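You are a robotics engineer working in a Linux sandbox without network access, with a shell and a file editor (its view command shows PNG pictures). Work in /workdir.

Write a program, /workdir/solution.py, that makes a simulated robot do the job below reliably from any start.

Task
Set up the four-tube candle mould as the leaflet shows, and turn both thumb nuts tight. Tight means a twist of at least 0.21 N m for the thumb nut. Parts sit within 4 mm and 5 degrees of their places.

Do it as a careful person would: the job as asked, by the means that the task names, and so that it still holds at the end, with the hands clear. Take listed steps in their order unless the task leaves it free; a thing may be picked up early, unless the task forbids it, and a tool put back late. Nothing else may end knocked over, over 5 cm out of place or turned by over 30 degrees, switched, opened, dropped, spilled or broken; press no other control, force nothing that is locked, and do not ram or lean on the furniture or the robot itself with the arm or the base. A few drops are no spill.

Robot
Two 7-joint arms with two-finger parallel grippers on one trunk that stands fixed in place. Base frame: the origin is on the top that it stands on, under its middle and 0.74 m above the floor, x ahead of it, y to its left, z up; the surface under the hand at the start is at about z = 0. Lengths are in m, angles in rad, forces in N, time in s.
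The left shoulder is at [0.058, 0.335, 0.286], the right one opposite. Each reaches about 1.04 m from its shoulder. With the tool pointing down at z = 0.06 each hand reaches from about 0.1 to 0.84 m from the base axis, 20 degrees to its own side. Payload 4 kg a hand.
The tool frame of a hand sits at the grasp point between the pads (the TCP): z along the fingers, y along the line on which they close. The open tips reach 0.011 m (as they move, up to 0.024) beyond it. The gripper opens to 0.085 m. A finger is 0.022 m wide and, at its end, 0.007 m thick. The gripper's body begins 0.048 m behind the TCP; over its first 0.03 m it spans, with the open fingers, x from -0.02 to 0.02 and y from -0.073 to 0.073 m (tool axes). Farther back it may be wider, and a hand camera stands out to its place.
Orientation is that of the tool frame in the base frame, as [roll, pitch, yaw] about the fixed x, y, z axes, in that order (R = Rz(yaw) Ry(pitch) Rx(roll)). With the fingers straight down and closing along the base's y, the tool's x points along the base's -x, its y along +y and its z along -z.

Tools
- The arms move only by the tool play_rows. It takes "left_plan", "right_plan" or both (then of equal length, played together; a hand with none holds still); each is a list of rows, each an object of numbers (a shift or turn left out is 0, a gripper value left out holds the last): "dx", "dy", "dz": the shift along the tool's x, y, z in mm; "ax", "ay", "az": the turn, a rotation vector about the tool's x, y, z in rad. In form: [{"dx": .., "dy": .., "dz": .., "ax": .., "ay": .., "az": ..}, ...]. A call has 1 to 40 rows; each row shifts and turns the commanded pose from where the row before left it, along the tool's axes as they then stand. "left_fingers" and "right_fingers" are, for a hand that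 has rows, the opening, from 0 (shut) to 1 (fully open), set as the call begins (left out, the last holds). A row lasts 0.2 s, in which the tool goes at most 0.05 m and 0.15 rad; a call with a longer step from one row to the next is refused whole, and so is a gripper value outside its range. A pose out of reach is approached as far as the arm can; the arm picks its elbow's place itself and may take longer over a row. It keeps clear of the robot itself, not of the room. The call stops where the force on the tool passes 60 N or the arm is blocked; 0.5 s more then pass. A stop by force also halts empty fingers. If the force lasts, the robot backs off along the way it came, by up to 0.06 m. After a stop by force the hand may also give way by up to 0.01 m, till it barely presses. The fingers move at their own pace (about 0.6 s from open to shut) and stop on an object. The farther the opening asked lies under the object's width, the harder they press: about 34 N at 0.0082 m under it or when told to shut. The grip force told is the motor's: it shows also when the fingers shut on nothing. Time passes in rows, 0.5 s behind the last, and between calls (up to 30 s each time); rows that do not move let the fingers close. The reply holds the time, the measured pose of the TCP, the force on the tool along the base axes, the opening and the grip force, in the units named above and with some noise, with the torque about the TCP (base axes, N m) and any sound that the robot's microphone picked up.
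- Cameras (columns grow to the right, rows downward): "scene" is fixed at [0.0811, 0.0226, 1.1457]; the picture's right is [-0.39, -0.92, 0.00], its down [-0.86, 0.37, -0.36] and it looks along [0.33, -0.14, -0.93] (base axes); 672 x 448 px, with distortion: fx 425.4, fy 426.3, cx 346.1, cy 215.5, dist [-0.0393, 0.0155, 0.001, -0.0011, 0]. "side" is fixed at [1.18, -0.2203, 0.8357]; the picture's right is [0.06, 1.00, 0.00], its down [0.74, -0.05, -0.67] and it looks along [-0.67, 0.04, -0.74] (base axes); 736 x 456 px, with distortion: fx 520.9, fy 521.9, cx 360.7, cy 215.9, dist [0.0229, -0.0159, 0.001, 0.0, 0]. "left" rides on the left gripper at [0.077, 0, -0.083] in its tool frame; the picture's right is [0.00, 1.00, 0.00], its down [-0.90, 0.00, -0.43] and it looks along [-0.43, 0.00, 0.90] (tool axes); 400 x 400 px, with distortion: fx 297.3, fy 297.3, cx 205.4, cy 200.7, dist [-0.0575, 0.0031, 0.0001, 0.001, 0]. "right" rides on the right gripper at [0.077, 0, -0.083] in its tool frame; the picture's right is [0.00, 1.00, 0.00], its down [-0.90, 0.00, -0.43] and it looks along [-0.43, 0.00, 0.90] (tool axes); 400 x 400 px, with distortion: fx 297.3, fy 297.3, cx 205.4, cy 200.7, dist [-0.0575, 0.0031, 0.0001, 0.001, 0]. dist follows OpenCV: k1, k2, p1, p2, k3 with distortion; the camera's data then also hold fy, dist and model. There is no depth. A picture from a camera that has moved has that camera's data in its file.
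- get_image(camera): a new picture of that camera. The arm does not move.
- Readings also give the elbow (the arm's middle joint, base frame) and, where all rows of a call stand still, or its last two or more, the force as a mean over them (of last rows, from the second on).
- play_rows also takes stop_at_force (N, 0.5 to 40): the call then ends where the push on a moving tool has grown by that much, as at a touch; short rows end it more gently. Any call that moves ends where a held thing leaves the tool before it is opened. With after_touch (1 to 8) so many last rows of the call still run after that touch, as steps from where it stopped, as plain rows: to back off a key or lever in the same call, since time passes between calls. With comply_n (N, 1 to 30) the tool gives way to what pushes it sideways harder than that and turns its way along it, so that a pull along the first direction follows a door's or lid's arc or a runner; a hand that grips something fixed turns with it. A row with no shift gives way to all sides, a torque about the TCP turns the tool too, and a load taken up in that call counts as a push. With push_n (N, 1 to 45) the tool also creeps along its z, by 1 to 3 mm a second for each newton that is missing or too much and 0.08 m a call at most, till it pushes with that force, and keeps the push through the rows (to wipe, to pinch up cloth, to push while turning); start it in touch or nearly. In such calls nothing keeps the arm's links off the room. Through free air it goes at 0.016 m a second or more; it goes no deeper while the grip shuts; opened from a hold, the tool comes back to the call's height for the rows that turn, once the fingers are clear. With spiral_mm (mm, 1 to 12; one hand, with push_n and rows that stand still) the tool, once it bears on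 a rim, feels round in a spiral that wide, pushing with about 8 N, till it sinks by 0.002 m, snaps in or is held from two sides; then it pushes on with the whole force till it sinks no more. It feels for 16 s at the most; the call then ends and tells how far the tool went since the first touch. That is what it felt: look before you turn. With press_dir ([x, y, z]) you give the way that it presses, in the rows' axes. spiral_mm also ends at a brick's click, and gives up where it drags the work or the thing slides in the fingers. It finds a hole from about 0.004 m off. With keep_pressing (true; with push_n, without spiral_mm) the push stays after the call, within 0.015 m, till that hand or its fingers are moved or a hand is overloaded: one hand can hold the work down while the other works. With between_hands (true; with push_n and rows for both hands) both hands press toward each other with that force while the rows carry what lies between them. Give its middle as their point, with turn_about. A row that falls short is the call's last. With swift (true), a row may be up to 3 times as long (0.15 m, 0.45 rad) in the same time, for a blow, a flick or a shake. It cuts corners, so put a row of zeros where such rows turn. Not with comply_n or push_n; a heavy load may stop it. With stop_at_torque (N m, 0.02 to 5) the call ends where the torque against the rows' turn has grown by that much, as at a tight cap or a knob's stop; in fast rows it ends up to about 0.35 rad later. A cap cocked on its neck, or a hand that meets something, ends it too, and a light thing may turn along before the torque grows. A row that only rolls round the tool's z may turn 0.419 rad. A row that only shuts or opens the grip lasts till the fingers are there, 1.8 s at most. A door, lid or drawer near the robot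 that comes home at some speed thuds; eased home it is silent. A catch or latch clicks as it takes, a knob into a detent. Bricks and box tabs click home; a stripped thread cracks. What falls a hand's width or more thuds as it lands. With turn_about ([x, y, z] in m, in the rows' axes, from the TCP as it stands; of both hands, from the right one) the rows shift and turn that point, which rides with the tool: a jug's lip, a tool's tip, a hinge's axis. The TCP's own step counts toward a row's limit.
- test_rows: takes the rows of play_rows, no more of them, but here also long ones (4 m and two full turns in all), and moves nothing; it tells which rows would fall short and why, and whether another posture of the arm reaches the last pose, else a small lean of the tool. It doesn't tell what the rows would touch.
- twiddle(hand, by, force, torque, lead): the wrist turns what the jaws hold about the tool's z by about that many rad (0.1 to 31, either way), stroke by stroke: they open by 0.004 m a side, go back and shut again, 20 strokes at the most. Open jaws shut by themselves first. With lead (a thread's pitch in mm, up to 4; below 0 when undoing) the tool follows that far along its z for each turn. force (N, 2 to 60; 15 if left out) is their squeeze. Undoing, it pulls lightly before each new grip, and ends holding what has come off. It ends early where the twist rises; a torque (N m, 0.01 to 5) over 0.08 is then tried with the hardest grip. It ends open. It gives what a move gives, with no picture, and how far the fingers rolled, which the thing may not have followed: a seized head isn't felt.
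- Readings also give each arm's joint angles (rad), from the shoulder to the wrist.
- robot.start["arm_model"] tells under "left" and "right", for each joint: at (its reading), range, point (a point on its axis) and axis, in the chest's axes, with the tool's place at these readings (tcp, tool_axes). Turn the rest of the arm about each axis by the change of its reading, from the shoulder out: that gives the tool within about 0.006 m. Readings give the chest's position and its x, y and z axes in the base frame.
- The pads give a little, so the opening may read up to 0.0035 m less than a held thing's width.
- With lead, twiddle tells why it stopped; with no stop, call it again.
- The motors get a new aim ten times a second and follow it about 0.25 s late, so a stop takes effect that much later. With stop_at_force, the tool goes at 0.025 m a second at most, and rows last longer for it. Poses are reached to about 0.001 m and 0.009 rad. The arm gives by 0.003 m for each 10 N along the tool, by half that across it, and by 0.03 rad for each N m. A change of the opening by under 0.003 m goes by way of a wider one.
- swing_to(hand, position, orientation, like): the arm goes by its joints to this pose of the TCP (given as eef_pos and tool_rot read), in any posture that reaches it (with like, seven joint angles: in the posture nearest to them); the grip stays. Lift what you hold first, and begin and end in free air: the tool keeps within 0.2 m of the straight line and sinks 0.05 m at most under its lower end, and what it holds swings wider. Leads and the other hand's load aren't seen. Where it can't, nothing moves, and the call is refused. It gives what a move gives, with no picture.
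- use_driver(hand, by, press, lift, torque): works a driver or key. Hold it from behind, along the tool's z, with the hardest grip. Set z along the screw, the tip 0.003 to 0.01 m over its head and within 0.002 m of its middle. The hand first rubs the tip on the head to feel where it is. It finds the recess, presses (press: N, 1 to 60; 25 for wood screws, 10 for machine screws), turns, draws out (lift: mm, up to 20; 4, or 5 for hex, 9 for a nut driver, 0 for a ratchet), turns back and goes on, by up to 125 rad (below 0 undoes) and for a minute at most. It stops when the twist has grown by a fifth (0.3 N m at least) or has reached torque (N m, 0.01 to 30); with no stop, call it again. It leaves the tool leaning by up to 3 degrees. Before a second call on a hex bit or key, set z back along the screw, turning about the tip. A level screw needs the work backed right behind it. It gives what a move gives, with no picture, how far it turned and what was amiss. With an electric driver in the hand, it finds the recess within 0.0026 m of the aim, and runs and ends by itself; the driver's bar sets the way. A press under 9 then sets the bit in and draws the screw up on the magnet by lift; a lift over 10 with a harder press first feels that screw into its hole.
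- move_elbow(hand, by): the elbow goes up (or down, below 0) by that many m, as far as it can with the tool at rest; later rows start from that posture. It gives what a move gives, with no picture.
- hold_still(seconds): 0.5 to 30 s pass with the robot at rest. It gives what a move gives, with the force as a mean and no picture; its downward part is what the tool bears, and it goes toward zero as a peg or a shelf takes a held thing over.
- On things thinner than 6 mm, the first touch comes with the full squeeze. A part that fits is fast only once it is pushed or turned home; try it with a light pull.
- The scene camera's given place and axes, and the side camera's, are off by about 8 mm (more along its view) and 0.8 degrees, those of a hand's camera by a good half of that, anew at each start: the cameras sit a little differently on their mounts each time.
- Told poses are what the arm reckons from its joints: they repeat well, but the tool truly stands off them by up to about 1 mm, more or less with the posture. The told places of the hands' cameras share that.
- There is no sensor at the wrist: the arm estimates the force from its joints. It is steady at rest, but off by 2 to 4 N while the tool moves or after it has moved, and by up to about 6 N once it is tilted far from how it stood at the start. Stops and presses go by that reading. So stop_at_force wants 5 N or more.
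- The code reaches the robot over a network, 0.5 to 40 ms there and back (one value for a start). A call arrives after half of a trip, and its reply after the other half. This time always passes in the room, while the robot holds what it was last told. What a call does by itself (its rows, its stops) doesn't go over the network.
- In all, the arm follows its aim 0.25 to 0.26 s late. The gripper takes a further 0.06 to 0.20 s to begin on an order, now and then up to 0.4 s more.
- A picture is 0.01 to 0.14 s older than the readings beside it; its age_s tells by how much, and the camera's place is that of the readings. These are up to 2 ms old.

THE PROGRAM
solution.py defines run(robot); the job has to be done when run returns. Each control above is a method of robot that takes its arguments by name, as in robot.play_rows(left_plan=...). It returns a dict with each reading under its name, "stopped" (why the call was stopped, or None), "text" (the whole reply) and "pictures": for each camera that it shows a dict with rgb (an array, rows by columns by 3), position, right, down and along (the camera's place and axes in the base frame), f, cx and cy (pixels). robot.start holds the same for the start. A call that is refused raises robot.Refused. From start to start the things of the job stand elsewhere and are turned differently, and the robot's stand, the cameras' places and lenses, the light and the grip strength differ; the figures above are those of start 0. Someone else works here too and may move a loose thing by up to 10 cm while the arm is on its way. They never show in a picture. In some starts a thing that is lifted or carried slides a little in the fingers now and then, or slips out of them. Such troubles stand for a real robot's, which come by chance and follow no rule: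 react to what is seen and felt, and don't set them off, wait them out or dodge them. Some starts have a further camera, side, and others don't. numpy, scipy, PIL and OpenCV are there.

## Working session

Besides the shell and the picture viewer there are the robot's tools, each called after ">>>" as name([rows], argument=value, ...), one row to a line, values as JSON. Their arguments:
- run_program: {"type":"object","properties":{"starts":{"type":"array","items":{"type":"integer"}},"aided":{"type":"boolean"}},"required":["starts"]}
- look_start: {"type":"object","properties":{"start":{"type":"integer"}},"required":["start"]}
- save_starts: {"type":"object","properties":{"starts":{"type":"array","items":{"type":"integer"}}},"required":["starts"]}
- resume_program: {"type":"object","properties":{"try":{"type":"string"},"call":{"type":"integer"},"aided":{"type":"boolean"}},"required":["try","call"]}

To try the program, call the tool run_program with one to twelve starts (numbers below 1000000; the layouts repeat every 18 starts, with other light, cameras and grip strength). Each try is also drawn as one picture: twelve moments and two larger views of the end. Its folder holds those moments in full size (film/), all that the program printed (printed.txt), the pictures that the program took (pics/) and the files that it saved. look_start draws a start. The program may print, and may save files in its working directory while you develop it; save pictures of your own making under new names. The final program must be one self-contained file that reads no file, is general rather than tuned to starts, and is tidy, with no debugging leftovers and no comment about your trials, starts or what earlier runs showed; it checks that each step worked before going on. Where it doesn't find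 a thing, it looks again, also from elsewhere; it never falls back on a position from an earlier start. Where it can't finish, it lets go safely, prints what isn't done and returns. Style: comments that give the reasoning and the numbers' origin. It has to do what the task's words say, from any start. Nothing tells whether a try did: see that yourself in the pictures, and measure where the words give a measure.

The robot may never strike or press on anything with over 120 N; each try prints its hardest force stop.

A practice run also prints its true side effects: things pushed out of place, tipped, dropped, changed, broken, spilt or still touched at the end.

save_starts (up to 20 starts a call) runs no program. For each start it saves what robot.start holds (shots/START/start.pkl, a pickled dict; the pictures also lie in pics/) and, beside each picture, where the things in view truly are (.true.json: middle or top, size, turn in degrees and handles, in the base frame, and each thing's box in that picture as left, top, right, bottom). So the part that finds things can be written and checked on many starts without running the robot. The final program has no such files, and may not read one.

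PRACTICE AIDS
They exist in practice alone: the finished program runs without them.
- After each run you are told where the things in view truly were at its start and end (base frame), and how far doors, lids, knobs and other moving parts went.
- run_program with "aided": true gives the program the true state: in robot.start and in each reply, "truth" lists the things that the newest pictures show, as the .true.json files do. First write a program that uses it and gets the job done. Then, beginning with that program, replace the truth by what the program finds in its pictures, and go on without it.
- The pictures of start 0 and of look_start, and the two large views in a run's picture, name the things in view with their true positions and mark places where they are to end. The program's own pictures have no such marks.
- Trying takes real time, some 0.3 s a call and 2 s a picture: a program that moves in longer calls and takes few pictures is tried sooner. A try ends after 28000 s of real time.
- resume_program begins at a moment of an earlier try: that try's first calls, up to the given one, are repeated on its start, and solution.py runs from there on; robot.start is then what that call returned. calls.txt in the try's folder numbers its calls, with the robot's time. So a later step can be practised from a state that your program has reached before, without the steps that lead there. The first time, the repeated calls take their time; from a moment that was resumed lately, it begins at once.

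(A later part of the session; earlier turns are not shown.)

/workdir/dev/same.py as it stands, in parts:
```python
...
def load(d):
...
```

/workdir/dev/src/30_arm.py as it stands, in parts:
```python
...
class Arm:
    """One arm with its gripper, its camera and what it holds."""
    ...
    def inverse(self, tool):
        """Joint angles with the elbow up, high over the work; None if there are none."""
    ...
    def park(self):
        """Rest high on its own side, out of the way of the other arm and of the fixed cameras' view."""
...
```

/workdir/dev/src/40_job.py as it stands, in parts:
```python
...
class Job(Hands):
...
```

>>> run_program(starts=[400,401,402,403,404,405,406,407,408,409,410,411])

```text
start 400: the program ran to its end; ended at 1320 s after 575 calls; force stops 0; side effects: none; picture: runs/026_start400/film.png
truly, at the start (base frame, m): mould base middle [0.402, -0.057, 0.082], turned -41.0 degrees; wick pin middle [0.76, -0.132, 0.083], turned 137.0 degrees; mould tube middle [0.833, -0.2, 0.069], turned 137.0 degrees; wick pin middle [0.715, -0.18, 0.083], turned 137.0 degrees; mould tube middle [0.788, -0.248, 0.069], turned 137.0 degrees; wick pin middle [0.67, -0.228, 0.083], turned 137.0 degrees; mould tube middle [0.743, -0.296, 0.069], turned 137.0 degrees; wick pin middle [0.625, -0.277, 0.083], turned 137.0 degrees; mould tube middle [0.698, -0.345, 0.069], turned 137.0 degrees; top plate middle [0.332, 0.189, 0.03], turned -134.0 degrees; spacer sleeve middle [0.243, 0.24, 0.068], turned 136.0 degrees; spacer sleeve middle [0.194, 0.19, 0.068], turned 136.0 degrees; thumb nut middle [0.252, 0.362, 0.017], turned -144.0 degrees; thumb nut middle [0.233, 0.17, 0.017], turned -56.0 degrees; pan board middle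 [0.285, 0.234, 0.012], turned 136.0 degrees; stock carton middle [0.077, -0.789, 0.311], turned 136.0 degrees
truly, at the end (base frame, m): mould base middle [0.402, -0.057, 0.082], turned -41.0 degrees; wick pin middle [0.445, -0.094, 0.081], turned 48.0 degrees; mould tube middle [0.445, -0.094, 0.083], turned 96.0 degrees; wick pin middle [0.417, -0.069, 0.081], turned 95.0 degrees; mould tube middle [0.416, -0.069, 0.083], turned 95.0 degrees; wick pin middle [0.388, -0.044, 0.081], turned 94.0 degrees; mould tube middle [0.388, -0.044, 0.083], turned 119.0 degrees; wick pin middle [0.359, -0.019, 0.081], turned 116.0 degrees; mould tube middle [0.358, -0.019, 0.083], turned 142.0 degrees; top plate middle [0.402, -0.056, 0.145], turned 139.0 degrees; spacer sleeve middle [0.313, 0.021, 0.077], turned 72.0 degrees; spacer sleeve middle [0.491, -0.134, 0.077], turned 27.0 degrees; thumb nut middle [0.313, 0.021, 0.149], turned -92.0 degrees; thumb nut middle [0.491, -0.134, 0.149], turned -95.0 degrees; tube board middle [0.736, -0.245, 0.012], turned 137.0 degrees
The mould is set up and both thumb nuts are tight.

start 401: the program ran to its end; ended at 1760 s after 815 calls; force stops 0; side effects: none; picture: runs/026_start401/film.png
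truly, at the start (base frame, m): mould base middle [0.475, -0.006, 0.082], turned 89.0 degrees; wick pin middle [0.73, -0.1, 0.083], turned 140.0 degrees; mould tube middle [0.807, -0.164, 0.069], turned 140.0 degrees; wick pin middle [0.688, -0.151, 0.083], turned 140.0 degrees; mould tube middle [0.765, -0.215, 0.069], turned 140.0 degrees; wick pin middle [0.646, -0.202, 0.083], turned 140.0 degrees; mould tube middle [0.722, -0.266, 0.069], turned 140.0 degrees; wick pin middle [0.603, -0.252, 0.083], turned 140.0 degrees; mould tube middle [0.68, -0.316, 0.069], turned 140.0 degrees; top plate middle [0.307, 0.146, 0.03], turned -135.0 degrees; spacer sleeve middle [0.219, 0.199, 0.068], turned 135.0 degrees; spacer sleeve middle [0.17, 0.15, 0.068], turned 135.0 degrees; thumb nut middle [0.244, 0.329, 0.017], turned 99.0 degrees; thumb nut middle [0.296, 0.076, 0.017], turned -4.0 degrees; pan board middle [0.262, 0.192, 0.012], turned 135.0 degrees; stock carton middle [0.077, -0.789, 0.311], turned 136.0 degrees
truly, at the end (base frame, m): mould base middle [0.475, -0.006, 0.082], turned 89.0 degrees; wick pin middle [0.475, -0.025, 0.081], turned 110.0 degrees; mould tube middle [0.474, -0.024, 0.083], turned -131.0 degrees; wick pin middle [0.476, 0.052, 0.081], turned -154.0 degrees; mould tube middle [0.475, 0.052, 0.083], turned -154.0 degrees; wick pin middle [0.475, 0.013, 0.081], turned 139.0 degrees; mould tube middle [0.475, 0.012, 0.083], turned -158.0 degrees; wick pin middle [0.474, -0.063, 0.081], turned -109.0 degrees; mould tube middle [0.473, -0.063, 0.083], turned -71.0 degrees; top plate middle [0.475, -0.005, 0.145], turned -91.0 degrees; spacer sleeve middle [0.472, -0.123, 0.077], turned 112.0 degrees; spacer sleeve middle [0.476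, 0.112, 0.077], turned 112.0 degrees; thumb nut middle [0.477, 0.112, 0.149], turned 28.0 degrees; thumb nut middle [0.473, -0.124, 0.149], turned -51.0 degrees; tube board middle [0.713, -0.215, 0.012], turned 140.0 degrees
Looking again: the tube is not between the fingers.
Looking again: the tube is not between the fingers.
Looking again: the tube is not where it was seen.
The mould is set up and both thumb nuts are tight.

start 402: the program ran to its end; ended at 1466 s after 627 calls; force stops 0; side effects: none; picture: runs/026_start402/film.png
truly, at the start (base frame, m): mould base middle [0.438, 0.0, 0.082], turned -131.0 degrees; wick pin middle [0.699, -0.094, 0.083], turned 143.0 degrees; mould tube middle [0.778, -0.155, 0.069], turned 143.0 degrees; wick pin middle [0.659, -0.147, 0.083], turned 143.0 degrees; mould tube middle [0.738, -0.207, 0.069], turned 143.0 degrees; wick pin middle [0.619, -0.199, 0.083], turned 143.0 degrees; mould tube middle [0.698, -0.26, 0.069], turned 143.0 degrees; wick pin middle [0.579, -0.251, 0.083], turned 143.0 degrees; mould tube middle [0.658, -0.312, 0.069], turned 143.0 degrees; top plate middle [0.241, 0.156, 0.03], turned -138.0 degrees; spacer sleeve middle [0.155, 0.214, 0.068], turned 132.0 degrees; spacer sleeve middle [0.103, 0.167, 0.068], turned 132.0 degrees; thumb nut middle [0.353, 0.126, 0.008], turned 63.0 degrees; thumb nut middle [0.261, -0.005, 0.008], turned 133.0 degrees; mould leaflet middle [0.293, -0.246, 0.133], turned 141.0 degrees; pan board middle [0.197, 0.204, 0.012], turned 132.0 degrees
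truly, at the end (base frame, m): mould base middle [0.438, 0.0, 0.082], turned -131.0 degrees; wick pin middle [0.426, -0.015, 0.081], turned -170.0 degrees; mould tube middle [0.425, -0.015, 0.083], turned -169.0 degrees; wick pin middle [0.401, -0.044, 0.081], turned 81.0 degrees; mould tube middle [0.401, -0.044, 0.083], turned 170.0 degrees; wick pin middle [0.475, 0.043, 0.081], turned -170.0 degrees; mould tube middle [0.475, 0.043, 0.083], turned -168.0 degrees; wick pin middle [0.451, 0.014, 0.081], turned -81.0 degrees; mould tube middle [0.451, 0.013, 0.083], turned -169.0 degrees; top plate middle [0.438, 0.0, 0.145], turned -131.0 degrees; spacer sleeve middle [0.515, 0.089, 0.077], turned 93.0 degrees; spacer sleeve middle [0.362, -0.089, 0.077], turned -134.0 degrees; thumb nut middle [0.361, -0.09, 0.149], turned -93.0 degrees; thumb nut middle [0.515, 0.09, 0.149], turned -43.0 degrees; tube board middle [0.686, -0.209, 0.012], turned 143.0 degrees; mould leaflet middle [0.293, -0.246, 0.133], turned 141.0 degrees
The mould is set up and both thumb nuts are tight.

start 403: the program ran to its end; ended at 1370 s after 556 calls; force stops 0; side effects: none; picture: runs/026_start403/film.png
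truly, at the start (base frame, m): mould base middle [0.427, -0.09, 0.082], turned -54.0 degrees; wick pin middle [0.74, -0.136, 0.083], turned 145.0 degrees; mould tube middle [0.822, -0.194, 0.069], turned 145.0 degrees; wick pin middle [0.702, -0.19, 0.083], turned 145.0 degrees; mould tube middle [0.784, -0.248, 0.069], turned 145.0 degrees; wick pin middle [0.664, -0.244, 0.083], turned 145.0 degrees; mould tube middle [0.746, -0.302, 0.069], turned 145.0 degrees; wick pin middle [0.626, -0.298, 0.083], turned 145.0 degrees; mould tube middle [0.708, -0.356, 0.069], turned 145.0 degrees; top plate middle [0.311, 0.213, 0.03], turned -128.0 degrees; spacer sleeve middle [0.217, 0.255, 0.068], turned 142.0 degrees; spacer sleeve middle [0.173, 0.2, 0.068], turned 142.0 degrees; thumb nut middle [0.174, 0.316, 0.017], turned 106.0 degrees; thumb nut middle [0.32, 0.06, 0.008], turned 86.0 degrees; mould leaflet middle [0.283, -0.205, 0.133], turned 133.0 degrees; pan board middle [0.26, 0.253, 0.012], turned 142.0 degrees
truly, at the end (base frame, m): mould base middle [0.427, -0.09, 0.082], turned -54.0 degrees; wick pin middle [0.46, -0.136, 0.081], turned -69.0 degrees; mould tube middle [0.46, -0.136, 0.083], turned -90.0 degrees; wick pin middle [0.438, -0.106, 0.081], turned -68.0 degrees; mould tube middle [0.438, -0.106, 0.083], turned -67.0 degrees; wick pin middle [0.393, -0.045, 0.081], turned 89.0 degrees; mould tube middle [0.393, -0.044, 0.083], turned 113.0 degrees; wick pin middle [0.416, -0.075, 0.081], turned -44.0 degrees; mould tube middle [0.417, -0.076, 0.083], turned 114.0 degrees; top plate middle [0.427, -0.09, 0.145], turned -54.0 degrees; spacer sleeve middle [0.358, 0.005, 0.077], turned -115.0 degrees; spacer sleeve middle [0.497, -0.185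, 0.077], turned 177.0 degrees; thumb nut middle [0.358, 0.005, 0.149], turned 144.0 degrees; thumb nut middle [0.497, -0.186, 0.149], turned -23.0 degrees; tube board middle [0.732, -0.252, 0.012], turned 145.0 degrees
The mould is set up and both thumb nuts are tight.

start 404: the program ran to its end; ended at 1413 s after 634 calls; force stops 0; side effects: none; picture: runs/026_start404/film.png
truly, at the start (base frame, m): mould base middle [0.547, 0.044, 0.082], turned 133.0 degrees; wick pin middle [0.74, -0.127, 0.083], turned 129.0 degrees; mould tube middle [0.802, -0.206, 0.069], turned 129.0 degrees; wick pin middle [0.688, -0.169, 0.083], turned 129.0 degrees; mould tube middle [0.751, -0.247, 0.069], turned 129.0 degrees; wick pin middle [0.637, -0.21, 0.083], turned 129.0 degrees; mould tube middle [0.699, -0.288, 0.069], turned 129.0 degrees; wick pin middle [0.585, -0.251, 0.083], turned 129.0 degrees; mould tube middle [0.648, -0.329, 0.069], turned 129.0 degrees; top plate middle [0.326, 0.171, 0.03], turned -142.0 degrees; spacer sleeve middle [0.245, 0.235, 0.068], turned 128.0 degrees; spacer sleeve middle [0.19, 0.192, 0.068], turned 128.0 degrees; thumb nut middle [0.392, -0.066, 0.008], turned 45.0 degrees; thumb nut middle [0.086, 0.183, 0.008], turned 27.0 degrees; mould leaflet middle [0.258, -0.221, 0.133], turned 137.0 degrees; tube board middle [0.7, -0.236, 0.012], turned 129.0 degrees
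truly, at the end (base frame, m): mould base middle [0.547, 0.044, 0.082], turned 133.0 degrees; wick pin middle [0.534, 0.058, 0.081], turned 173.0 degrees; mould tube middle [0.533, 0.058, 0.083], turned -93.0 degrees; wick pin middle [0.509, 0.086, 0.081], turned -165.0 degrees; mould tube middle [0.509, 0.086, 0.083], turned -121.0 degrees; wick pin middle [0.56, 0.029, 0.081], turned 176.0 degrees; mould tube middle [0.56, 0.029, 0.083], turned -94.0 degrees; wick pin middle [0.586, 0.002, 0.081], turned -120.0 degrees; mould tube middle [0.586, 0.001, 0.083], turned -88.0 degrees; top plate middle [0.547, 0.043, 0.145], turned 133.0 degrees; spacer sleeve middle [0.627, -0.043, 0.077], turned 103.0 degrees; spacer sleeve middle [0.467, 0.13, 0.077], turned 164.0 degrees; thumb nut middle [0.627, -0.043, 0.149], turned 73.0 degrees; thumb nut middle [0.467, 0.131, 0.149], turned -71.0 degrees; tube board middle [0.7, -0.236, 0.012], turned 129.0 degrees
Looking again: the wick pin is not between the fingers.
Looking again: the thumb nut is not between the fingers.
The mould is set up and both thumb nuts are tight.

start 405: the program ran to its end; ended at 13 s after 4 calls; force stops 0; side effects: none; picture: runs/026_start405/film.png
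truly, at the start (base frame, m): mould base middle [0.464, -0.077, 0.082], turned 141.0 degrees; wick pin middle [0.747, -0.157, 0.083], turned 140.0 degrees; mould tube middle [0.824, -0.221, 0.069], turned 140.0 degrees; wick pin middle [0.705, -0.208, 0.083], turned 140.0 degrees; mould tube middle [0.782, -0.272, 0.069], turned 140.0 degrees; wick pin middle [0.663, -0.259, 0.083], turned 140.0 degrees; mould tube middle [0.741, -0.323, 0.069], turned 140.0 degrees; wick pin middle [0.621, -0.31, 0.083], turned 140.0 degrees; mould tube middle [0.699, -0.374, 0.069], turned 140.0 degrees; top plate middle [0.292, 0.189, 0.03], turned -142.0 degrees; spacer sleeve middle [0.21, 0.253, 0.068], turned 128.0 degrees; spacer sleeve middle [0.155, 0.21, 0.068], turned 128.0 degrees; thumb nut middle [0.354, 0.079, 0.008], turned -1.0 degrees; thumb nut middle [0.579, 0.127, 0.008], turned 90.0 degrees; stock carton middle [0.077, -0.789, 0.311], turned 136.0 degrees; pan board middle [0.252, 0.241, 0.012], turned 128.0 degrees
truly, at the end (base frame, m): mould base middle [0.464, -0.077, 0.082], turned 141.0 degrees; wick pin middle [0.747, -0.157, 0.083], turned 140.0 degrees; mould tube middle [0.824, -0.221, 0.069], turned 140.0 degrees; wick pin middle [0.705, -0.208, 0.083], turned 140.0 degrees; mould tube middle [0.782, -0.272, 0.069], turned 140.0 degrees; wick pin middle [0.663, -0.259, 0.083], turned 140.0 degrees; mould tube middle [0.741, -0.323, 0.069], turned 140.0 degrees; wick pin middle [0.621, -0.31, 0.083], turned 140.0 degrees; mould tube middle [0.699, -0.374, 0.069], turned 140.0 degrees; top plate middle [0.292, 0.189, 0.03], turned -142.0 degrees; spacer sleeve middle [0.21, 0.253, 0.068], turned 128.0 degrees; spacer sleeve middle [0.155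, 0.21, 0.068], turned 128.0 degrees; thumb nut middle [0.354, 0.079, 0.008], turned -1.0 degrees; thumb nut middle [0.579, 0.127, 0.008], turned 90.0 degrees; stock carton middle [0.077, -0.789, 0.311], turned 136.0 degrees
Trying once more: the right arm was stopped (stopped (right hand): the arm was blocked (upper arm on something outside); the commanded pose is now the measured one).
Stopped: the right arm was stopped (stopped (right hand): the arm was blocked (upper arm on something outside); the commanded pose is now the measured one).
Not done: 4 x wick pin not in place, 4 x tube not in place, 2 x spacer sleeve not in place, 1 x top plate not in place, 2 x thumb nut not in place, 2 x thumb nut not tight.

start 406: the program ran to its end; ended at 1317 s after 552 calls; force stops 0; side effects: none; picture: runs/026_start406/film.png
truly, at the start (base frame, m): mould base middle [0.406, 0.033, 0.082], turned 35.0 degrees; wick pin middle [0.732, -0.129, 0.083], turned 136.0 degrees; mould tube middle [0.804, -0.198, 0.069], turned 136.0 degrees; wick pin middle [0.687, -0.177, 0.083], turned 136.0 degrees; mould tube middle [0.759, -0.246, 0.069], turned 136.0 degrees; wick pin middle [0.641, -0.224, 0.083], turned 136.0 degrees; mould tube middle [0.713, -0.294, 0.069], turned 136.0 degrees; wick pin middle [0.595, -0.272, 0.083], turned 136.0 degrees; mould tube middle [0.667, -0.341, 0.069], turned 136.0 degrees; top plate middle [0.28, 0.168, 0.03], turned -140.0 degrees; spacer sleeve middle [0.197, 0.228, 0.068], turned 130.0 degrees; spacer sleeve middle [0.143, 0.183, 0.068], turned 130.0 degrees; thumb nut middle [0.22, 0.308, 0.017], turned 79.0 degrees; thumb nut middle [0.156, 0.291, 0.017], turned 68.0 degrees; mould leaflet middle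 [0.281, -0.244, 0.133], turned 134.0 degrees; pan board middle [0.238, 0.218, 0.012], turned 130.0 degrees
truly, at the end (base frame, m): mould base middle [0.406, 0.033, 0.082], turned 35.0 degrees; wick pin middle [0.421, 0.043, 0.081], turned 170.0 degrees; mould tube middle [0.422, 0.044, 0.083], turned 172.0 degrees; wick pin middle [0.391, 0.022, 0.081], turned -78.0 degrees; mould tube middle [0.39, 0.022, 0.083], turned -31.0 degrees; wick pin middle [0.359, 0.0, 0.081], turned -77.0 degrees; mould tube middle [0.359, 0.0, 0.083], turned 17.0 degrees; wick pin middle [0.453, 0.066, 0.081], turned -52.0 degrees; mould tube middle [0.453, 0.065, 0.083], turned -143.0 degrees; top plate middle [0.407, 0.033, 0.145], turned -144.0 degrees; spacer sleeve middle [0.502, 0.101, 0.077], turned -128.0 degrees; spacer sleeve middle [0.31, -0.036, 0.077], turned -126.0 degrees; thumb nut middle [0.31, -0.036, 0.149], turned -161.0 degrees; thumb nut middle [0.502, 0.101, 0.149], turned -38.0 degrees; tube board middle [0.707, -0.242, 0.012], turned 136.0 degrees
The mould is set up and both thumb nuts are tight.

start 407: the program ran to its end; ended at 1317 s after 587 calls; force stops 0; side effects: none; picture: runs/026_start407/film.png
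truly, at the start (base frame, m): mould base middle [0.5, -0.032, 0.082], turned 76.0 degrees; wick pin middle [0.756, -0.13, 0.083], turned 131.0 degrees; mould tube middle [0.822, -0.205, 0.069], turned 131.0 degrees; wick pin middle [0.706, -0.174, 0.083], turned 131.0 degrees; mould tube middle [0.772, -0.249, 0.069], turned 131.0 degrees; wick pin middle [0.657, -0.217, 0.083], turned 131.0 degrees; mould tube middle [0.723, -0.292, 0.069], turned 131.0 degrees; wick pin middle [0.607, -0.261, 0.083], turned 131.0 degrees; mould tube middle [0.673, -0.336, 0.069], turned 131.0 degrees; top plate middle [0.311, 0.177, 0.03], turned -135.0 degrees; spacer sleeve middle [0.223, 0.23, 0.068], turned 135.0 degrees; spacer sleeve middle [0.173, 0.18, 0.068], turned 135.0 degrees; thumb nut middle [0.189, 0.389, 0.008], turned -29.0 degrees; thumb nut middle [0.498, 0.18, 0.008], turned 143.0 degrees; mould leaflet middle [0.281, -0.249, 0.133], turned 127.0 degrees; pan board middle [0.265, 0.223, 0.012], turned 135.0 degrees
truly, at the end (base frame, m): mould base middle [0.499, -0.032, 0.082], turned 76.0 degrees; wick pin middle [0.485, -0.087, 0.081], turned -108.0 degrees; mould tube middle [0.486, -0.088, 0.083], turned 27.0 degrees; wick pin middle [0.504, -0.013, 0.081], turned 162.0 degrees; mould tube middle [0.504, -0.013, 0.083], turned -176.0 degrees; wick pin middle [0.513, 0.023, 0.081], turned -175.0 degrees; mould tube middle [0.513, 0.023, 0.083], turned -153.0 degrees; wick pin middle [0.495, -0.05, 0.081], turned 162.0 degrees; mould tube middle [0.495, -0.05, 0.083], turned -153.0 degrees; top plate middle [0.499, -0.032, 0.145], turned -105.0 degrees; spacer sleeve middle [0.47, -0.146, 0.077], turned -172.0 degrees; spacer sleeve middle [0.529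, 0.083, 0.077], turned 30.0 degrees; thumb nut middle [0.528, 0.083, 0.149], turned -127.0 degrees; thumb nut middle [0.47, -0.146, 0.149], turned -33.0 degrees; tube board middle [0.721, -0.24, 0.012], turned 131.0 degrees; mould leaflet middle [0.281, -0.249, 0.133], turned 127.0 degrees
The mould is set up and both thumb nuts are tight.

start 408: the program ran to its end; ended at 1325 s after 585 calls; force stops 0; side effects: none; picture: runs/026_start408/film.png
truly, at the start (base frame, m): mould base middle [0.488, 0.0, 0.082], turned -137.0 degrees; wick pin middle [0.707, -0.12, 0.083], turned 148.0 degrees; mould tube middle [0.792, -0.173, 0.069], turned 148.0 degrees; wick pin middle [0.672, -0.177, 0.083], turned 148.0 degrees; mould tube middle [0.757, -0.229, 0.069], turned 148.0 degrees; wick pin middle [0.637, -0.233, 0.083], turned 148.0 degrees; mould tube middle [0.722, -0.285, 0.069], turned 148.0 degrees; wick pin middle [0.602, -0.289, 0.083], turned 148.0 degrees; mould tube middle [0.687, -0.341, 0.069], turned 148.0 degrees; top plate middle [0.311, 0.187, 0.03], turned -130.0 degrees; spacer sleeve middle [0.219, 0.232, 0.068], turned 140.0 degrees; spacer sleeve middle [0.173, 0.179, 0.068], turned 140.0 degrees; thumb nut middle [0.131, 0.084, 0.008], turned -90.0 degrees; thumb nut middle [0.35, 0.068, 0.008], turned -44.0 degrees; stock carton middle [0.077, -0.789, 0.311], turned 136.0 degrees; pan board middle [0.261, 0.229, 0.012], turned 140.0 degrees
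truly, at the end (base frame, m): mould base middle [0.488, 0.0, 0.082], turned -137.0 degrees; wick pin middle [0.446, -0.04, 0.081], turned 126.0 degrees; mould tube middle [0.446, -0.04, 0.083], turned 147.0 degrees; wick pin middle [0.529, 0.039, 0.081], turned -170.0 degrees; mould tube middle [0.474, -0.014, 0.083], turned 168.0 degrees; wick pin middle [0.474, -0.014, 0.081], turned -119.0 degrees; mould tube middle [0.53, 0.039, 0.083], turned -149.0 degrees; wick pin middle [0.502, 0.013, 0.081], turned 122.0 degrees; mould tube middle [0.502, 0.013, 0.083], turned -151.0 degrees; top plate middle [0.489, 0.0, 0.145], turned -137.0 degrees; spacer sleeve middle [0.573, 0.081, 0.077], turned 93.0 degrees; spacer sleeve middle [0.402, -0.081, 0.077], turned 161.0 degrees; thumb nut middle [0.402, -0.081, 0.149], turned -76.0 degrees; thumb nut middle [0.574, 0.081, 0.149], turned -113.0 degrees; tube board middle [0.706, -0.236, 0.012], turned 148.0 degrees
Looking again: the wick pin is not between the fingers.
The mould is set up and both thumb nuts are tight.

start 409: the program ran to its end; ended at 1337 s after 585 calls; force stops 0; side effects: none; picture: runs/026_start409/film.png
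truly, at the start (base frame, m): mould base middle [0.479, 0.008, 0.082], turned 111.0 degrees; wick pin middle [0.768, -0.155, 0.083], turned 136.0 degrees; mould tube middle [0.839, -0.225, 0.069], turned 136.0 degrees; wick pin middle [0.722, -0.202, 0.083], turned 136.0 degrees; mould tube middle [0.794, -0.272, 0.069], turned 136.0 degrees; wick pin middle [0.676, -0.25, 0.083], turned 136.0 degrees; mould tube middle [0.748, -0.319, 0.069], turned 136.0 degrees; wick pin middle [0.63, -0.297, 0.083], turned 136.0 degrees; mould tube middle [0.702, -0.367, 0.069], turned 136.0 degrees; top plate middle [0.31, 0.197, 0.03], turned -137.0 degrees; spacer sleeve middle [0.223, 0.253, 0.068], turned 133.0 degrees; spacer sleeve middle [0.172, 0.204, 0.068], turned 133.0 degrees; thumb nut middle [0.121, 0.041, 0.008], turned -24.0 degrees; thumb nut middle [0.278, 0.407, 0.017], turned 95.0 degrees; mould leaflet middle [0.27, -0.206, 0.133], turned 134.0 degrees; pan board middle [0.265, 0.244, 0.012], turned 133.0 degrees
truly, at the end (base frame, m): mould base middle [0.479, 0.007, 0.082], turned 111.0 degrees; wick pin middle [0.486, -0.011, 0.081], turned -91.0 degrees; mould tube middle [0.486, -0.011, 0.083], turned 66.0 degrees; wick pin middle [0.459, 0.06, 0.081], turned -159.0 degrees; mould tube middle [0.459, 0.06, 0.083], turned -136.0 degrees; wick pin middle [0.472, 0.026, 0.081], turned 151.0 degrees; mould tube middle [0.472, 0.026, 0.083], turned -114.0 degrees; wick pin middle [0.5, -0.046, 0.081], turned 113.0 degrees; mould tube middle [0.5, -0.047, 0.083], turned 89.0 degrees; top plate middle [0.479, 0.008, 0.145], turned 111.0 degrees; spacer sleeve middle [0.521, -0.103, 0.077], turned 154.0 degrees; spacer sleeve middle [0.438, 0.118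, 0.077], turned 109.0 degrees; thumb nut middle [0.521, -0.103, 0.149], turned -74.0 degrees; thumb nut middle [0.437, 0.118, 0.149], turned 52.0 degrees; tube board middle [0.742, -0.268, 0.012], turned 136.0 degrees
Looking again: the wick pin is not between the fingers.
The mould is set up and both thumb nuts are tight.

start 410: the program ran to its end; ended at 1302 s after 555 calls; force stops 0; side effects: none; picture: runs/026_start410/film.png
truly, at the start (base frame, m): mould base middle [0.448, -0.02, 0.082], turned 117.0 degrees; wick pin middle [0.741, -0.111, 0.083], turned 144.0 degrees; mould tube middle [0.822, -0.17, 0.069], turned 144.0 degrees; wick pin middle [0.703, -0.165, 0.083], turned 144.0 degrees; mould tube middle [0.784, -0.223, 0.069], turned 144.0 degrees; wick pin middle [0.664, -0.219, 0.083], turned 144.0 degrees; mould tube middle [0.745, -0.277, 0.069], turned 144.0 degrees; wick pin middle [0.625, -0.272, 0.083], turned 144.0 degrees; mould tube middle [0.707, -0.331, 0.069], turned 144.0 degrees; top plate middle [0.308, 0.207, 0.03], turned -139.0 degrees; spacer sleeve middle [0.224, 0.266, 0.068], turned 131.0 degrees; spacer sleeve middle [0.171, 0.221, 0.068], turned 131.0 degrees; thumb nut middle [0.626, 0.02, 0.008], turned -58.0 degrees; thumb nut middle [0.206, 0.309, 0.017], turned 6.0 degrees; mould leaflet middle [0.264, -0.225, 0.133], turned 141.0 degrees; pan board middle [0.266, 0.256, 0.012], turned 131.0 degrees
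truly, at the end (base frame, m): mould base middle [0.448, -0.02, 0.082], turned 117.0 degrees; wick pin middle [0.456, -0.037, 0.081], turned 81.0 degrees; mould tube middle [0.456, -0.036, 0.083], turned 80.0 degrees; wick pin middle [0.423, 0.031, 0.081], turned -171.0 degrees; mould tube middle [0.423, 0.03, 0.083], turned -122.0 degrees; wick pin middle [0.44, -0.003, 0.081], turned -148.0 degrees; mould tube middle [0.44, -0.004, 0.083], turned -99.0 degrees; wick pin middle [0.474, -0.071, 0.081], turned -78.0 degrees; mould tube middle [0.475, -0.071, 0.083], turned -54.0 degrees; top plate middle [0.448, -0.02, 0.145], turned 117.0 degrees; spacer sleeve middle [0.501, -0.125, 0.077], turned 139.0 degrees; spacer sleeve middle [0.395, 0.085, 0.077], turned 135.0 degrees; thumb nut middle [0.395, 0.085, 0.149], turned -13.0 degrees; thumb nut middle [0.501, -0.125, 0.149], turned 53.0 degrees; tube board middle [0.732, -0.227, 0.012], turned 144.0 degrees
The mould is set up and both thumb nuts are tight.

start 411: the program ran to its end; ended at 1394 s after 589 calls; force stops 0; side effects: none; picture: runs/026_start411/film.png
truly, at the start (base frame, m): mould base middle [0.435, -0.01, 0.082], turned -34.0 degrees; wick pin middle [0.717, -0.123, 0.083], turned 148.0 degrees; mould tube middle [0.802, -0.176, 0.069], turned 148.0 degrees; wick pin middle [0.683, -0.179, 0.083], turned 148.0 degrees; mould tube middle [0.767, -0.232, 0.069], turned 148.0 degrees; wick pin middle [0.648, -0.235, 0.083], turned 148.0 degrees; mould tube middle [0.733, -0.288, 0.069], turned 148.0 degrees; wick pin middle [0.613, -0.291, 0.083], turned 148.0 degrees; mould tube middle [0.698, -0.344, 0.069], turned 148.0 degrees; top plate middle [0.279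, 0.176, 0.03], turned -138.0 degrees; spacer sleeve middle [0.193, 0.233, 0.068], turned 132.0 degrees; spacer sleeve middle [0.142, 0.185, 0.068], turned 132.0 degrees; thumb nut middle [0.473, 0.169, 0.008], turned 20.0 degrees; thumb nut middle [0.281, 0.416, 0.008], turned 52.0 degrees; mould leaflet middle [0.249, -0.194, 0.133], turned 138.0 degrees; tube board middle [0.716, -0.239, 0.012], turned 148.0 degrees
truly, at the end (base frame, m): mould base middle [0.436, -0.01, 0.082], turned -34.0 degrees; wick pin middle [0.419, 0.001, 0.081], turned 93.0 degrees; mould tube middle [0.419, 0.0, 0.083], turned -66.0 degrees; wick pin middle [0.389, 0.022, 0.081], turned -133.0 degrees; mould tube middle [0.39, 0.022, 0.083], turned -66.0 degrees; wick pin middle [0.451, -0.02, 0.081], turned 136.0 degrees; mould tube middle [0.451, -0.02, 0.083], turned 114.0 degrees; wick pin middle [0.483, -0.042, 0.081], turned 114.0 degrees; mould tube middle [0.483, -0.043, 0.083], turned -179.0 degrees; top plate middle [0.437, -0.01, 0.145], turned 146.0 degrees; spacer sleeve middle [0.534, -0.076, 0.077], turned -172.0 degrees; spacer sleeve middle [0.338, 0.056, 0.077], turned 143.0 degrees; thumb nut middle [0.533, -0.076, 0.149], turned -20.0 degrees; thumb nut middle [0.338, 0.056, 0.149], turned 39.0 degrees; tube board middle [0.716, -0.239, 0.012], turned 148.0 degrees
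Looking again: it is not clear how the thumb nut lies.
The mould is set up and both thumb nuts are tight.
```

```bash
cd /workdir; cat runs/026_start405/calls.txt | cut -c1-700; ls runs/026_start405 runs/026_start405/film runs/026_start405/pics
```

```text
1 2.9 s swing_to
2 4.4 s swing_to
3 5.6 s play_rows
4 13.3 s swing_to
runs/026_start405:
calls.txt
film
film.png
pics
printed.txt
solution.py

runs/026_start405/film:
00_0s.png
01_0s.png
02_6s.png
03_6s.png
04_6s.png
05_6s.png
06_13s.png
07_13s.png
08_13s.png
09_13s.png
10_13s.png
11_13s.png

runs/026_start405/pics:
000_left.json
000_left.png
000_right.json
000_right.png
000_scene.json
000_scene.png
000_side.json
000_side.png
```

View /workdir/runs/026_start405/film.png

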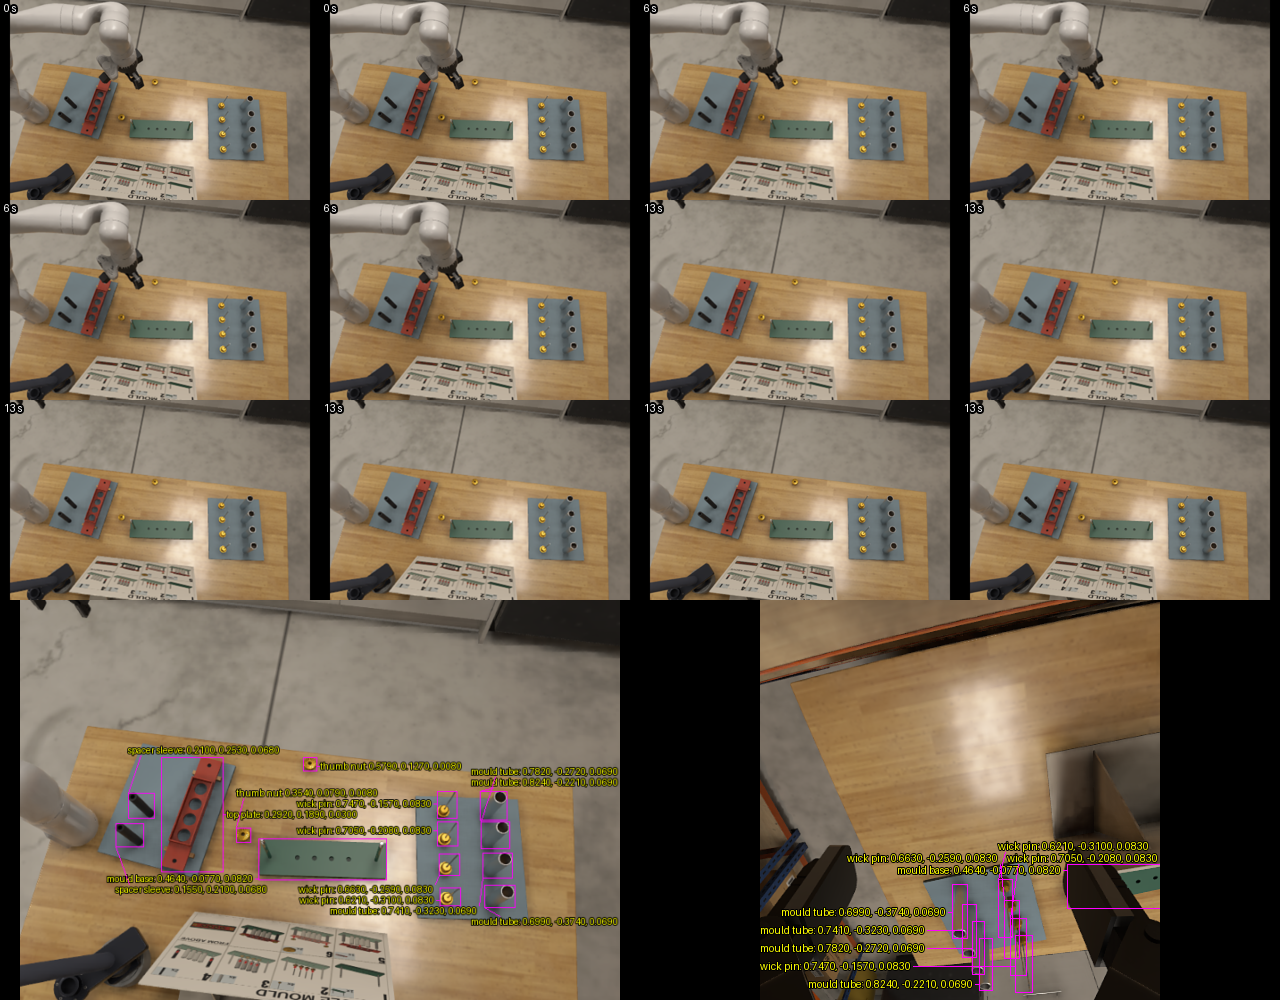

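>>> save_starts(starts=[405])

```text
shots/405: start.pkl, pics/000_scene.true.json, pics/000_right.true.json, pics/000_left.true.json, pics/000_side.true.json
```

```bash
cd /workdir; python - <<'EOF'
import pickle,glob,numpy as np
np.set_printoptions(precision=2,suppress=True,linewidth=200)
rows=[]
for f in glob.glob('shots/*/start.pkl'):
    s=pickle.load(open(f,'rb'));n=int(f.split('/')[1])
    rows.append((n%18,n,np.array(s['right_joint angles']),np.array(s['right_eef_pos']),np.array(s['right_elbow']),np.array(s['left_joint angles'])))
for r in sorted(rows,key=lambda r:r[:2]):
    if r[2][1]<0.2 or r[5][1]<0 or r[1]==0: print(*r)
print(len(rows))
EOF
```

```text
0 0 [-0.59  0.39  0.26  1.3  -0.1   1.46 -2.3 ] [ 0.4  -0.66  0.33] [ 0.19 -0.43  0.67] [-0.3   0.54 -0.95  1.43  0.44  1.4   2.49]
1 127 [ 2.27 -0.61  1.62  1.66  0.61  1.47  2.44] [ 0.46 -0.29  0.3 ] [ 0.22 -0.5   0.63] [-0.09  0.32 -0.74  1.47  0.22  1.44  2.49]
9 135 [-0.89  0.08  0.02  1.62  0.    1.44 -2.23] [ 0.27 -0.6   0.35] [ 0.08 -0.36  0.7 ] [ 0.17  0.43 -0.55  1.46  0.23  1.31  2.4 ]
9 405 [-1.2   0.09 -0.33  1.41  0.03  1.65 -2.27] [ 0.28 -0.6   0.42] [ 0.07 -0.37  0.7 ] [ 0.33  0.4  -0.35  1.35  0.13  1.42  2.47]
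13 103 [ 2.15 -0.53  1.33  1.73  0.52  1.55  2.28] [ 0.38 -0.25  0.34] [ 0.18 -0.5   0.65] [ 0.11  0.39 -0.58  1.51  0.22  1.3   2.43]
13 139 [ 2.23 -0.54  1.39  1.72  0.53  1.53  2.25] [ 0.39 -0.24  0.33] [ 0.2  -0.49  0.65] [ 0.    0.29 -0.56  1.56  0.16  1.34  2.56]
14 122 [-0.88  0.1  -0.04  1.71  0.    1.32 -2.3 ] [ 0.29 -0.59  0.32] [ 0.08 -0.37  0.7 ] [ 0.04  0.29 -0.55  1.45  0.15  1.44  2.56]
39
```

View /workdir/runs/026_start405/pics/000_side.png

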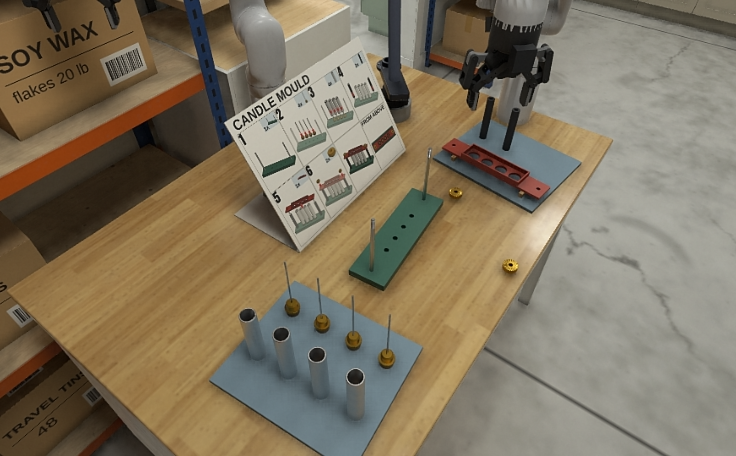

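```bash
cd /workdir/dev; cat > hook_park.py <<'EOF'

def _work(self):
    for arm in self.arms[::-1]:
        LOG('START',arm.name,arm.q)
        try: arm.park()
        finally: print(arm.name,'q',np.round(arm.q,2))
Job.work=_work
_sw=Arm.swing
def _swing(self,tool,like=None,halvings=2):
    LOG('SWING from',self.q,'like',self.inverse(tool) if like is None else like,'to',tool.pos)
    return _sw(self,tool,like,halvings)
Arm.swing=_swing
EOF
./build hook_park.py
```

```text
(no output)
```

>>> run_program(starts=[405], aided=true)

```text
start 405: the program ran to its end; ended at 12 s after 3 calls; force stops 0; side effects: none; picture: runs/028_start405/film.png
truly, at the start (base frame, m): mould base middle [0.464, -0.077, 0.082], turned 141.0 degrees; wick pin middle [0.747, -0.157, 0.083], turned 140.0 degrees; mould tube middle [0.824, -0.221, 0.069], turned 140.0 degrees; wick pin middle [0.705, -0.208, 0.083], turned 140.0 degrees; mould tube middle [0.782, -0.272, 0.069], turned 140.0 degrees; wick pin middle [0.663, -0.259, 0.083], turned 140.0 degrees; mould tube middle [0.741, -0.323, 0.069], turned 140.0 degrees; wick pin middle [0.621, -0.31, 0.083], turned 140.0 degrees; mould tube middle [0.699, -0.374, 0.069], turned 140.0 degrees; top plate middle [0.292, 0.189, 0.03], turned -142.0 degrees; spacer sleeve middle [0.21, 0.253, 0.068], turned 128.0 degrees; spacer sleeve middle [0.155, 0.21, 0.068], turned 128.0 degrees; thumb nut middle [0.354, 0.079, 0.008], turned -1.0 degrees; thumb nut middle [0.579, 0.127, 0.008], turned 90.0 degrees; stock carton middle [0.077, -0.789, 0.311], turned 136.0 degrees; pan board middle [0.252, 0.241, 0.012], turned 128.0 degrees
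truly, at the end (base frame, m): mould base middle [0.464, -0.077, 0.082], turned 141.0 degrees; wick pin middle [0.747, -0.157, 0.083], turned 140.0 degrees; mould tube middle [0.824, -0.221, 0.069], turned 140.0 degrees; wick pin middle [0.705, -0.208, 0.083], turned 140.0 degrees; mould tube middle [0.782, -0.272, 0.069], turned 140.0 degrees; wick pin middle [0.663, -0.259, 0.083], turned 140.0 degrees; mould tube middle [0.741, -0.323, 0.069], turned 140.0 degrees; wick pin middle [0.621, -0.31, 0.083], turned 140.0 degrees; mould tube middle [0.699, -0.374, 0.069], turned 140.0 degrees; top plate middle [0.292, 0.189, 0.03], turned -142.0 degrees; spacer sleeve middle [0.21, 0.253, 0.068], turned 128.0 degrees; spacer sleeve middle [0.155, 0.21, 0.068], turned 128.0 degrees; thumb nut middle [0.354, 0.079, 0.008], turned -1.0 degrees; thumb nut middle [0.579, 0.127, 0.008], turned 90.0 degrees; stock carton middle [0.077, -0.789, 0.311], turned 136.0 degrees
right q [-1.02  0.16 -0.22  1.33 -0.01  1.65 -1.85]
Stopped: the right arm was stopped (stopped (right hand): the arm was blocked (upper arm on something outside); the commanded pose is now the measured one).
Not done: 4 x wick pin not in place, 4 x tube not in place, 2 x spacer sleeve not in place, 1 x top plate not in place, 2 x thumb nut not in place, 2 x thumb nut not tight.
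```

```bash
cd /workdir; cat runs/027_start405/log.txt | cut -c1-600
```

```text
cat: runs/027_start405/log.txt: No such file or directory
```

```bash
cd /workdir; cat runs/028_start405/log.txt | cut -c1-600; python - <<'EOF'
import pickle,numpy as np
np.set_printoptions(precision=3,suppress=True,linewidth=200)
s=pickle.load(open('shots/405/start.pkl','rb'))
print(np.array(s['arm_model']['right']['point'])+s['chest position']);print(np.array(s['arm_model']['right']['axis']))
print(s['text'])
EOF
cat shots/405/pics/000_side.json; ls shots/*/pics/000_side.png | wc -l
```

```text
START right [-1.199  0.094 -0.332  1.405  0.03   1.648 -2.271]
SWING from [-1.199  0.094 -0.332  1.405  0.03   1.648 -2.271] like [ 0.0183  0.5571  0.5     0.9743 -0.2574  1.6639  0.1715] to [ 0.5771 -0.4457  0.36  ]
#1 [3] swing r {} p [ 322.7 -601.9  421.3] r [-3.142  0.045 -2.651] F [-0.5  1.1 -0.8] M [-0.07 -0.1   0.09] g 85.3 0.1 q [-1.02  0.16 -0.22  1.33 -0.01  1.65 -1.85] the right upper arm leant on something, up to 65 N hardest press of base, trunk or arm so far: 63 N stopped (right hand): the arm was blocked (upper arm on something outside); the commanded pose is now the measured one
>> let_go
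#2 [4] play_ l {'left_fingers': 1.0, 'n': 3} p [452.1  83.3 317.7] r [3.141 0.    3.141] F [-0.5  0.3  0.3] M [-0.12 -0.15 -0.09] g 85.3 0.0 hardest press of base, trunk or arm so far: 63 N
SWING from [ 0.332  0.398 -0.351  1.351  0.134  1.417  2.466] like [-0.7035  0.066  -0.      1.6205 -0.0001  1.4552  0.0034] to [0.3199 0.549  0.36  ]
#3 [12] swing l {} p [319.7 549.  360. ] r [3.141 0.    0.698] F [ 1.7 -0.1 -0.8] M [-0.02  0.22 -0.09] g 85.3 0.0 q [-0.6   0.06  0.12  1.62 -0.01  1.46  0.02] hardest press of base, trunk or arm so far: 63 N
[[ 0.06  -0.33   0.158]
 [ 0.055 -0.332  0.286]
 [ 0.056 -0.353  0.495]
 [ 0.068 -0.367  0.705]
 [ 0.207 -0.522  0.721]
 [ 0.275 -0.602  0.729]
 [ 0.275 -0.602  0.562]]
[[ 0.     0.     1.   ]
 [ 0.932  0.363  0.   ]
 [-0.034  0.087 -0.996]
 [ 0.763  0.646  0.03 ]
 [-0.643  0.762 -0.077]
 [ 0.764  0.645  0.001]
 [-0.    -0.001  1.   ]]
clock: 0.0
left_eef_pos: [0.452, 0.0833, 0.3177]
left_tool_rot: [3.141, 0.0, 3.141]
left_ft_force: [0.0, 0.0, 0.0]
left_moment: [0.0, 0.0, 0.0]
left_finger_gap: 0.0853
left_grasp_force: 0.0
left_joint angles: [0.332, 0.398, -0.351, 1.351, 0.134, 1.417, 2.466]
left_elbow: [0.2141, 0.283, 0.675]
right_eef_pos: [0.2756, -0.6018, 0.4199]
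right_tool_rot: [-3.141, 0.0, 3.142]
right_ft_force: [0.0, 0.0, 0.0]
right_moment: [0.0, 0.0, 0.0]
right_finger_gap: 0.0853
right_grasp_force: 0.3
right_joint angles: [-1.199, 0.094, -0.332, 1.405, 0.03, 1.648, -2.271]
right_elbow: [0.0681, -0.367, 0.7048]
chest position: [-0.0001, -0.0, 0.2858]
chest axes: [[1.0, 0.0, 0.0], [0.0, 1.0, 0.0], [0.0, 0.0, 1.0]]
{"position": [1.1534, -0.2631, 0.7972], "right": [0.1538, 0.9881, 0.0], "down": [0.7057, -0.1098, -0.7], "along": [-0.6917, 0.1076, -0.7141], "f": 491.9, "cx": 360.7, "cy": 215.9, "fy": 492.8, "dist": [0.0229, -0.0159, 0.001, 0.0, 0], "model": "radial", "age_s": 0.054}39
```

>>> save_starts(starts=[1000,1001,1002,1003,1004,1005,1006,1007,1008,1009,1010,1011,1012,1013,1014,1015,1016,1017,1018,1019])

```text
shots/1000: start.pkl, pics/000_scene.true.json, pics/000_right.true.json, pics/000_left.true.json, pics/000_side.true.json
shots/1001: start.pkl, pics/000_scene.true.json, pics/000_right.true.json, pics/000_left.true.json, pics/000_side.true.json
shots/1002: start.pkl, pics/000_scene.true.json, pics/000_right.true.json, pics/000_left.true.json, pics/000_side.true.json
shots/1003: start.pkl, pics/000_scene.true.json, pics/000_right.true.json, pics/000_left.true.json, pics/000_side.true.json
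shots/1004: start.pkl, pics/000_scene.true.json, pics/000_right.true.json, pics/000_left.true.json, pics/000_side.true.json
shots/1005: start.pkl, pics/000_scene.true.json, pics/000_right.true.json, pics/000_left.true.json, pics/000_side.true.json
shots/1006: start.pkl, pics/000_scene.true.json, pics/000_right.true.json, pics/000_left.true.json, pics/000_side.true.json
shots/1007: start.pkl, pics/000_scene.true.json, pics/000_right.true.json, pics/000_left.true.json, pics/000_side.true.json
shots/1008: start.pkl, pics/000_scene.true.json, pics/000_right.true.json, pics/000_left.true.json, pics/000_side.true.json
shots/1009: start.pkl, pics/000_scene.true.json, pics/000_right.true.json, pics/000_left.true.json, pics/000_side.true.json
shots/1010: start.pkl, pics/000_scene.true.json, pics/000_right.true.json, pics/000_left.true.json, pics/000_side.true.json
shots/1011: start.pkl, pics/000_scene.true.json, pics/000_right.true.json, pics/000_left.true.json, pics/000_side.true.json
shots/1012: start.pkl, pics/000_scene.true.json, pics/000_right.true.json, pics/000_left.true.json, pics/000_side.true.json
shots/1013: start.pkl, pics/000_scene.true.json, pics/000_right.true.json, pics/000_left.true.json, pics/000_side.true.json
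shots/1014: start.pkl, pics/000_scene.true.json, pics/000_right.true.json, pics/000_left.true.json, pics/000_side.true.json
shots/1015: start.pkl, pics/000_scene.true.json, pics/000_right.true.json, pics/000_left.true.json, pics/000_side.true.json
shots/1016: start.pkl, pics/000_scene.true.json, pics/000_right.true.json, pics/000_left.true.json, pics/000_side.true.json
shots/1017: start.pkl, pics/000_scene.true.json, pics/000_right.true.json, pics/000_left.true.json, pics/000_side.true.json
shots/1018: start.pkl, pics/000_scene.true.json, pics/000_right.true.json, pics/000_left.true.json, pics/000_side.true.json
shots/1019: start.pkl, pics/000_scene.true.json, pics/000_right.true.json, pics/000_left.true.json, pics/000_side.true.json
```

```bash
cd /workdir; cat > dev/t70.py <<'EOF'
import pickle,glob,numpy as np,sys
np.set_printoptions(precision=2,suppress=True,linewidth=200)
rows=[]
for f in glob.glob('/workdir/shots/*/start.pkl'):
    s=pickle.load(open(f,'rb'));n=int(f.split('/')[-2])
    e=np.array(s['right_elbow'])[:2]-[.06,-.33]
    rows.append((n%18,n,np.array(s['right_joint angles']),np.array(s['right_eef_pos']),np.round(np.array([e@[.695,.719],e@[.719,-.695]])*1000),np.array(s['left_joint angles'])[:4],np.array(s['left_eef_pos'])))
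for r in sorted(rows,key=lambda r:r[4][0]):
    if r[4][0]<float(sys.argv[1]) or r[2][1]<0 or r[5][1]<0.1: print(*r)
print(len(rows))
EOF
python dev/t70.py 15
```

```text
13 103 [ 2.15 -0.53  1.33  1.73  0.52  1.55  2.28] [ 0.38 -0.25  0.34] [-35. 205.] [ 0.11  0.39 -0.58  1.51] [0.44 0.12 0.28]
9 405 [-1.2   0.09 -0.33  1.41  0.03  1.65 -2.27] [ 0.28 -0.6   0.42] [-21.  32.] [ 0.33  0.4  -0.35  1.35] [0.45 0.08 0.32]
13 139 [ 2.23 -0.54  1.39  1.72  0.53  1.53  2.25] [ 0.39 -0.24  0.33] [-20. 210.] [ 0.    0.29 -0.56  1.56] [0.43 0.16 0.31]
8 1016 [ 2.23 -0.53  1.39  1.7   0.52  1.55  2.26] [ 0.39 -0.24  0.34] [-19. 208.] [-0.01  0.25 -0.54  1.47] [0.43 0.17 0.35]
2 1010 [ 2.26 -0.53  1.4   1.66  0.52  1.58  2.25] [ 0.39 -0.24  0.35] [-12. 206.] [ 0.14  0.41 -0.56  1.52] [0.45 0.11 0.27]
1 127 [ 2.27 -0.61  1.62  1.66  0.61  1.47  2.44] [ 0.46 -0.29  0.3 ] [-12. 235.] [-0.09  0.32 -0.74  1.47] [0.43 0.16 0.34]
14 122 [-0.88  0.1  -0.04  1.71  0.    1.32 -2.3 ] [ 0.29 -0.59  0.32] [-10.  43.] [ 0.04  0.29 -0.55  1.45] [0.43 0.16 0.34]
9 135 [-0.89  0.08  0.02  1.62  0.    1.44 -2.23] [ 0.27 -0.6   0.35] [-10.  34.] [ 0.17  0.43 -0.55  1.46] [0.45 0.1  0.28]
59
```

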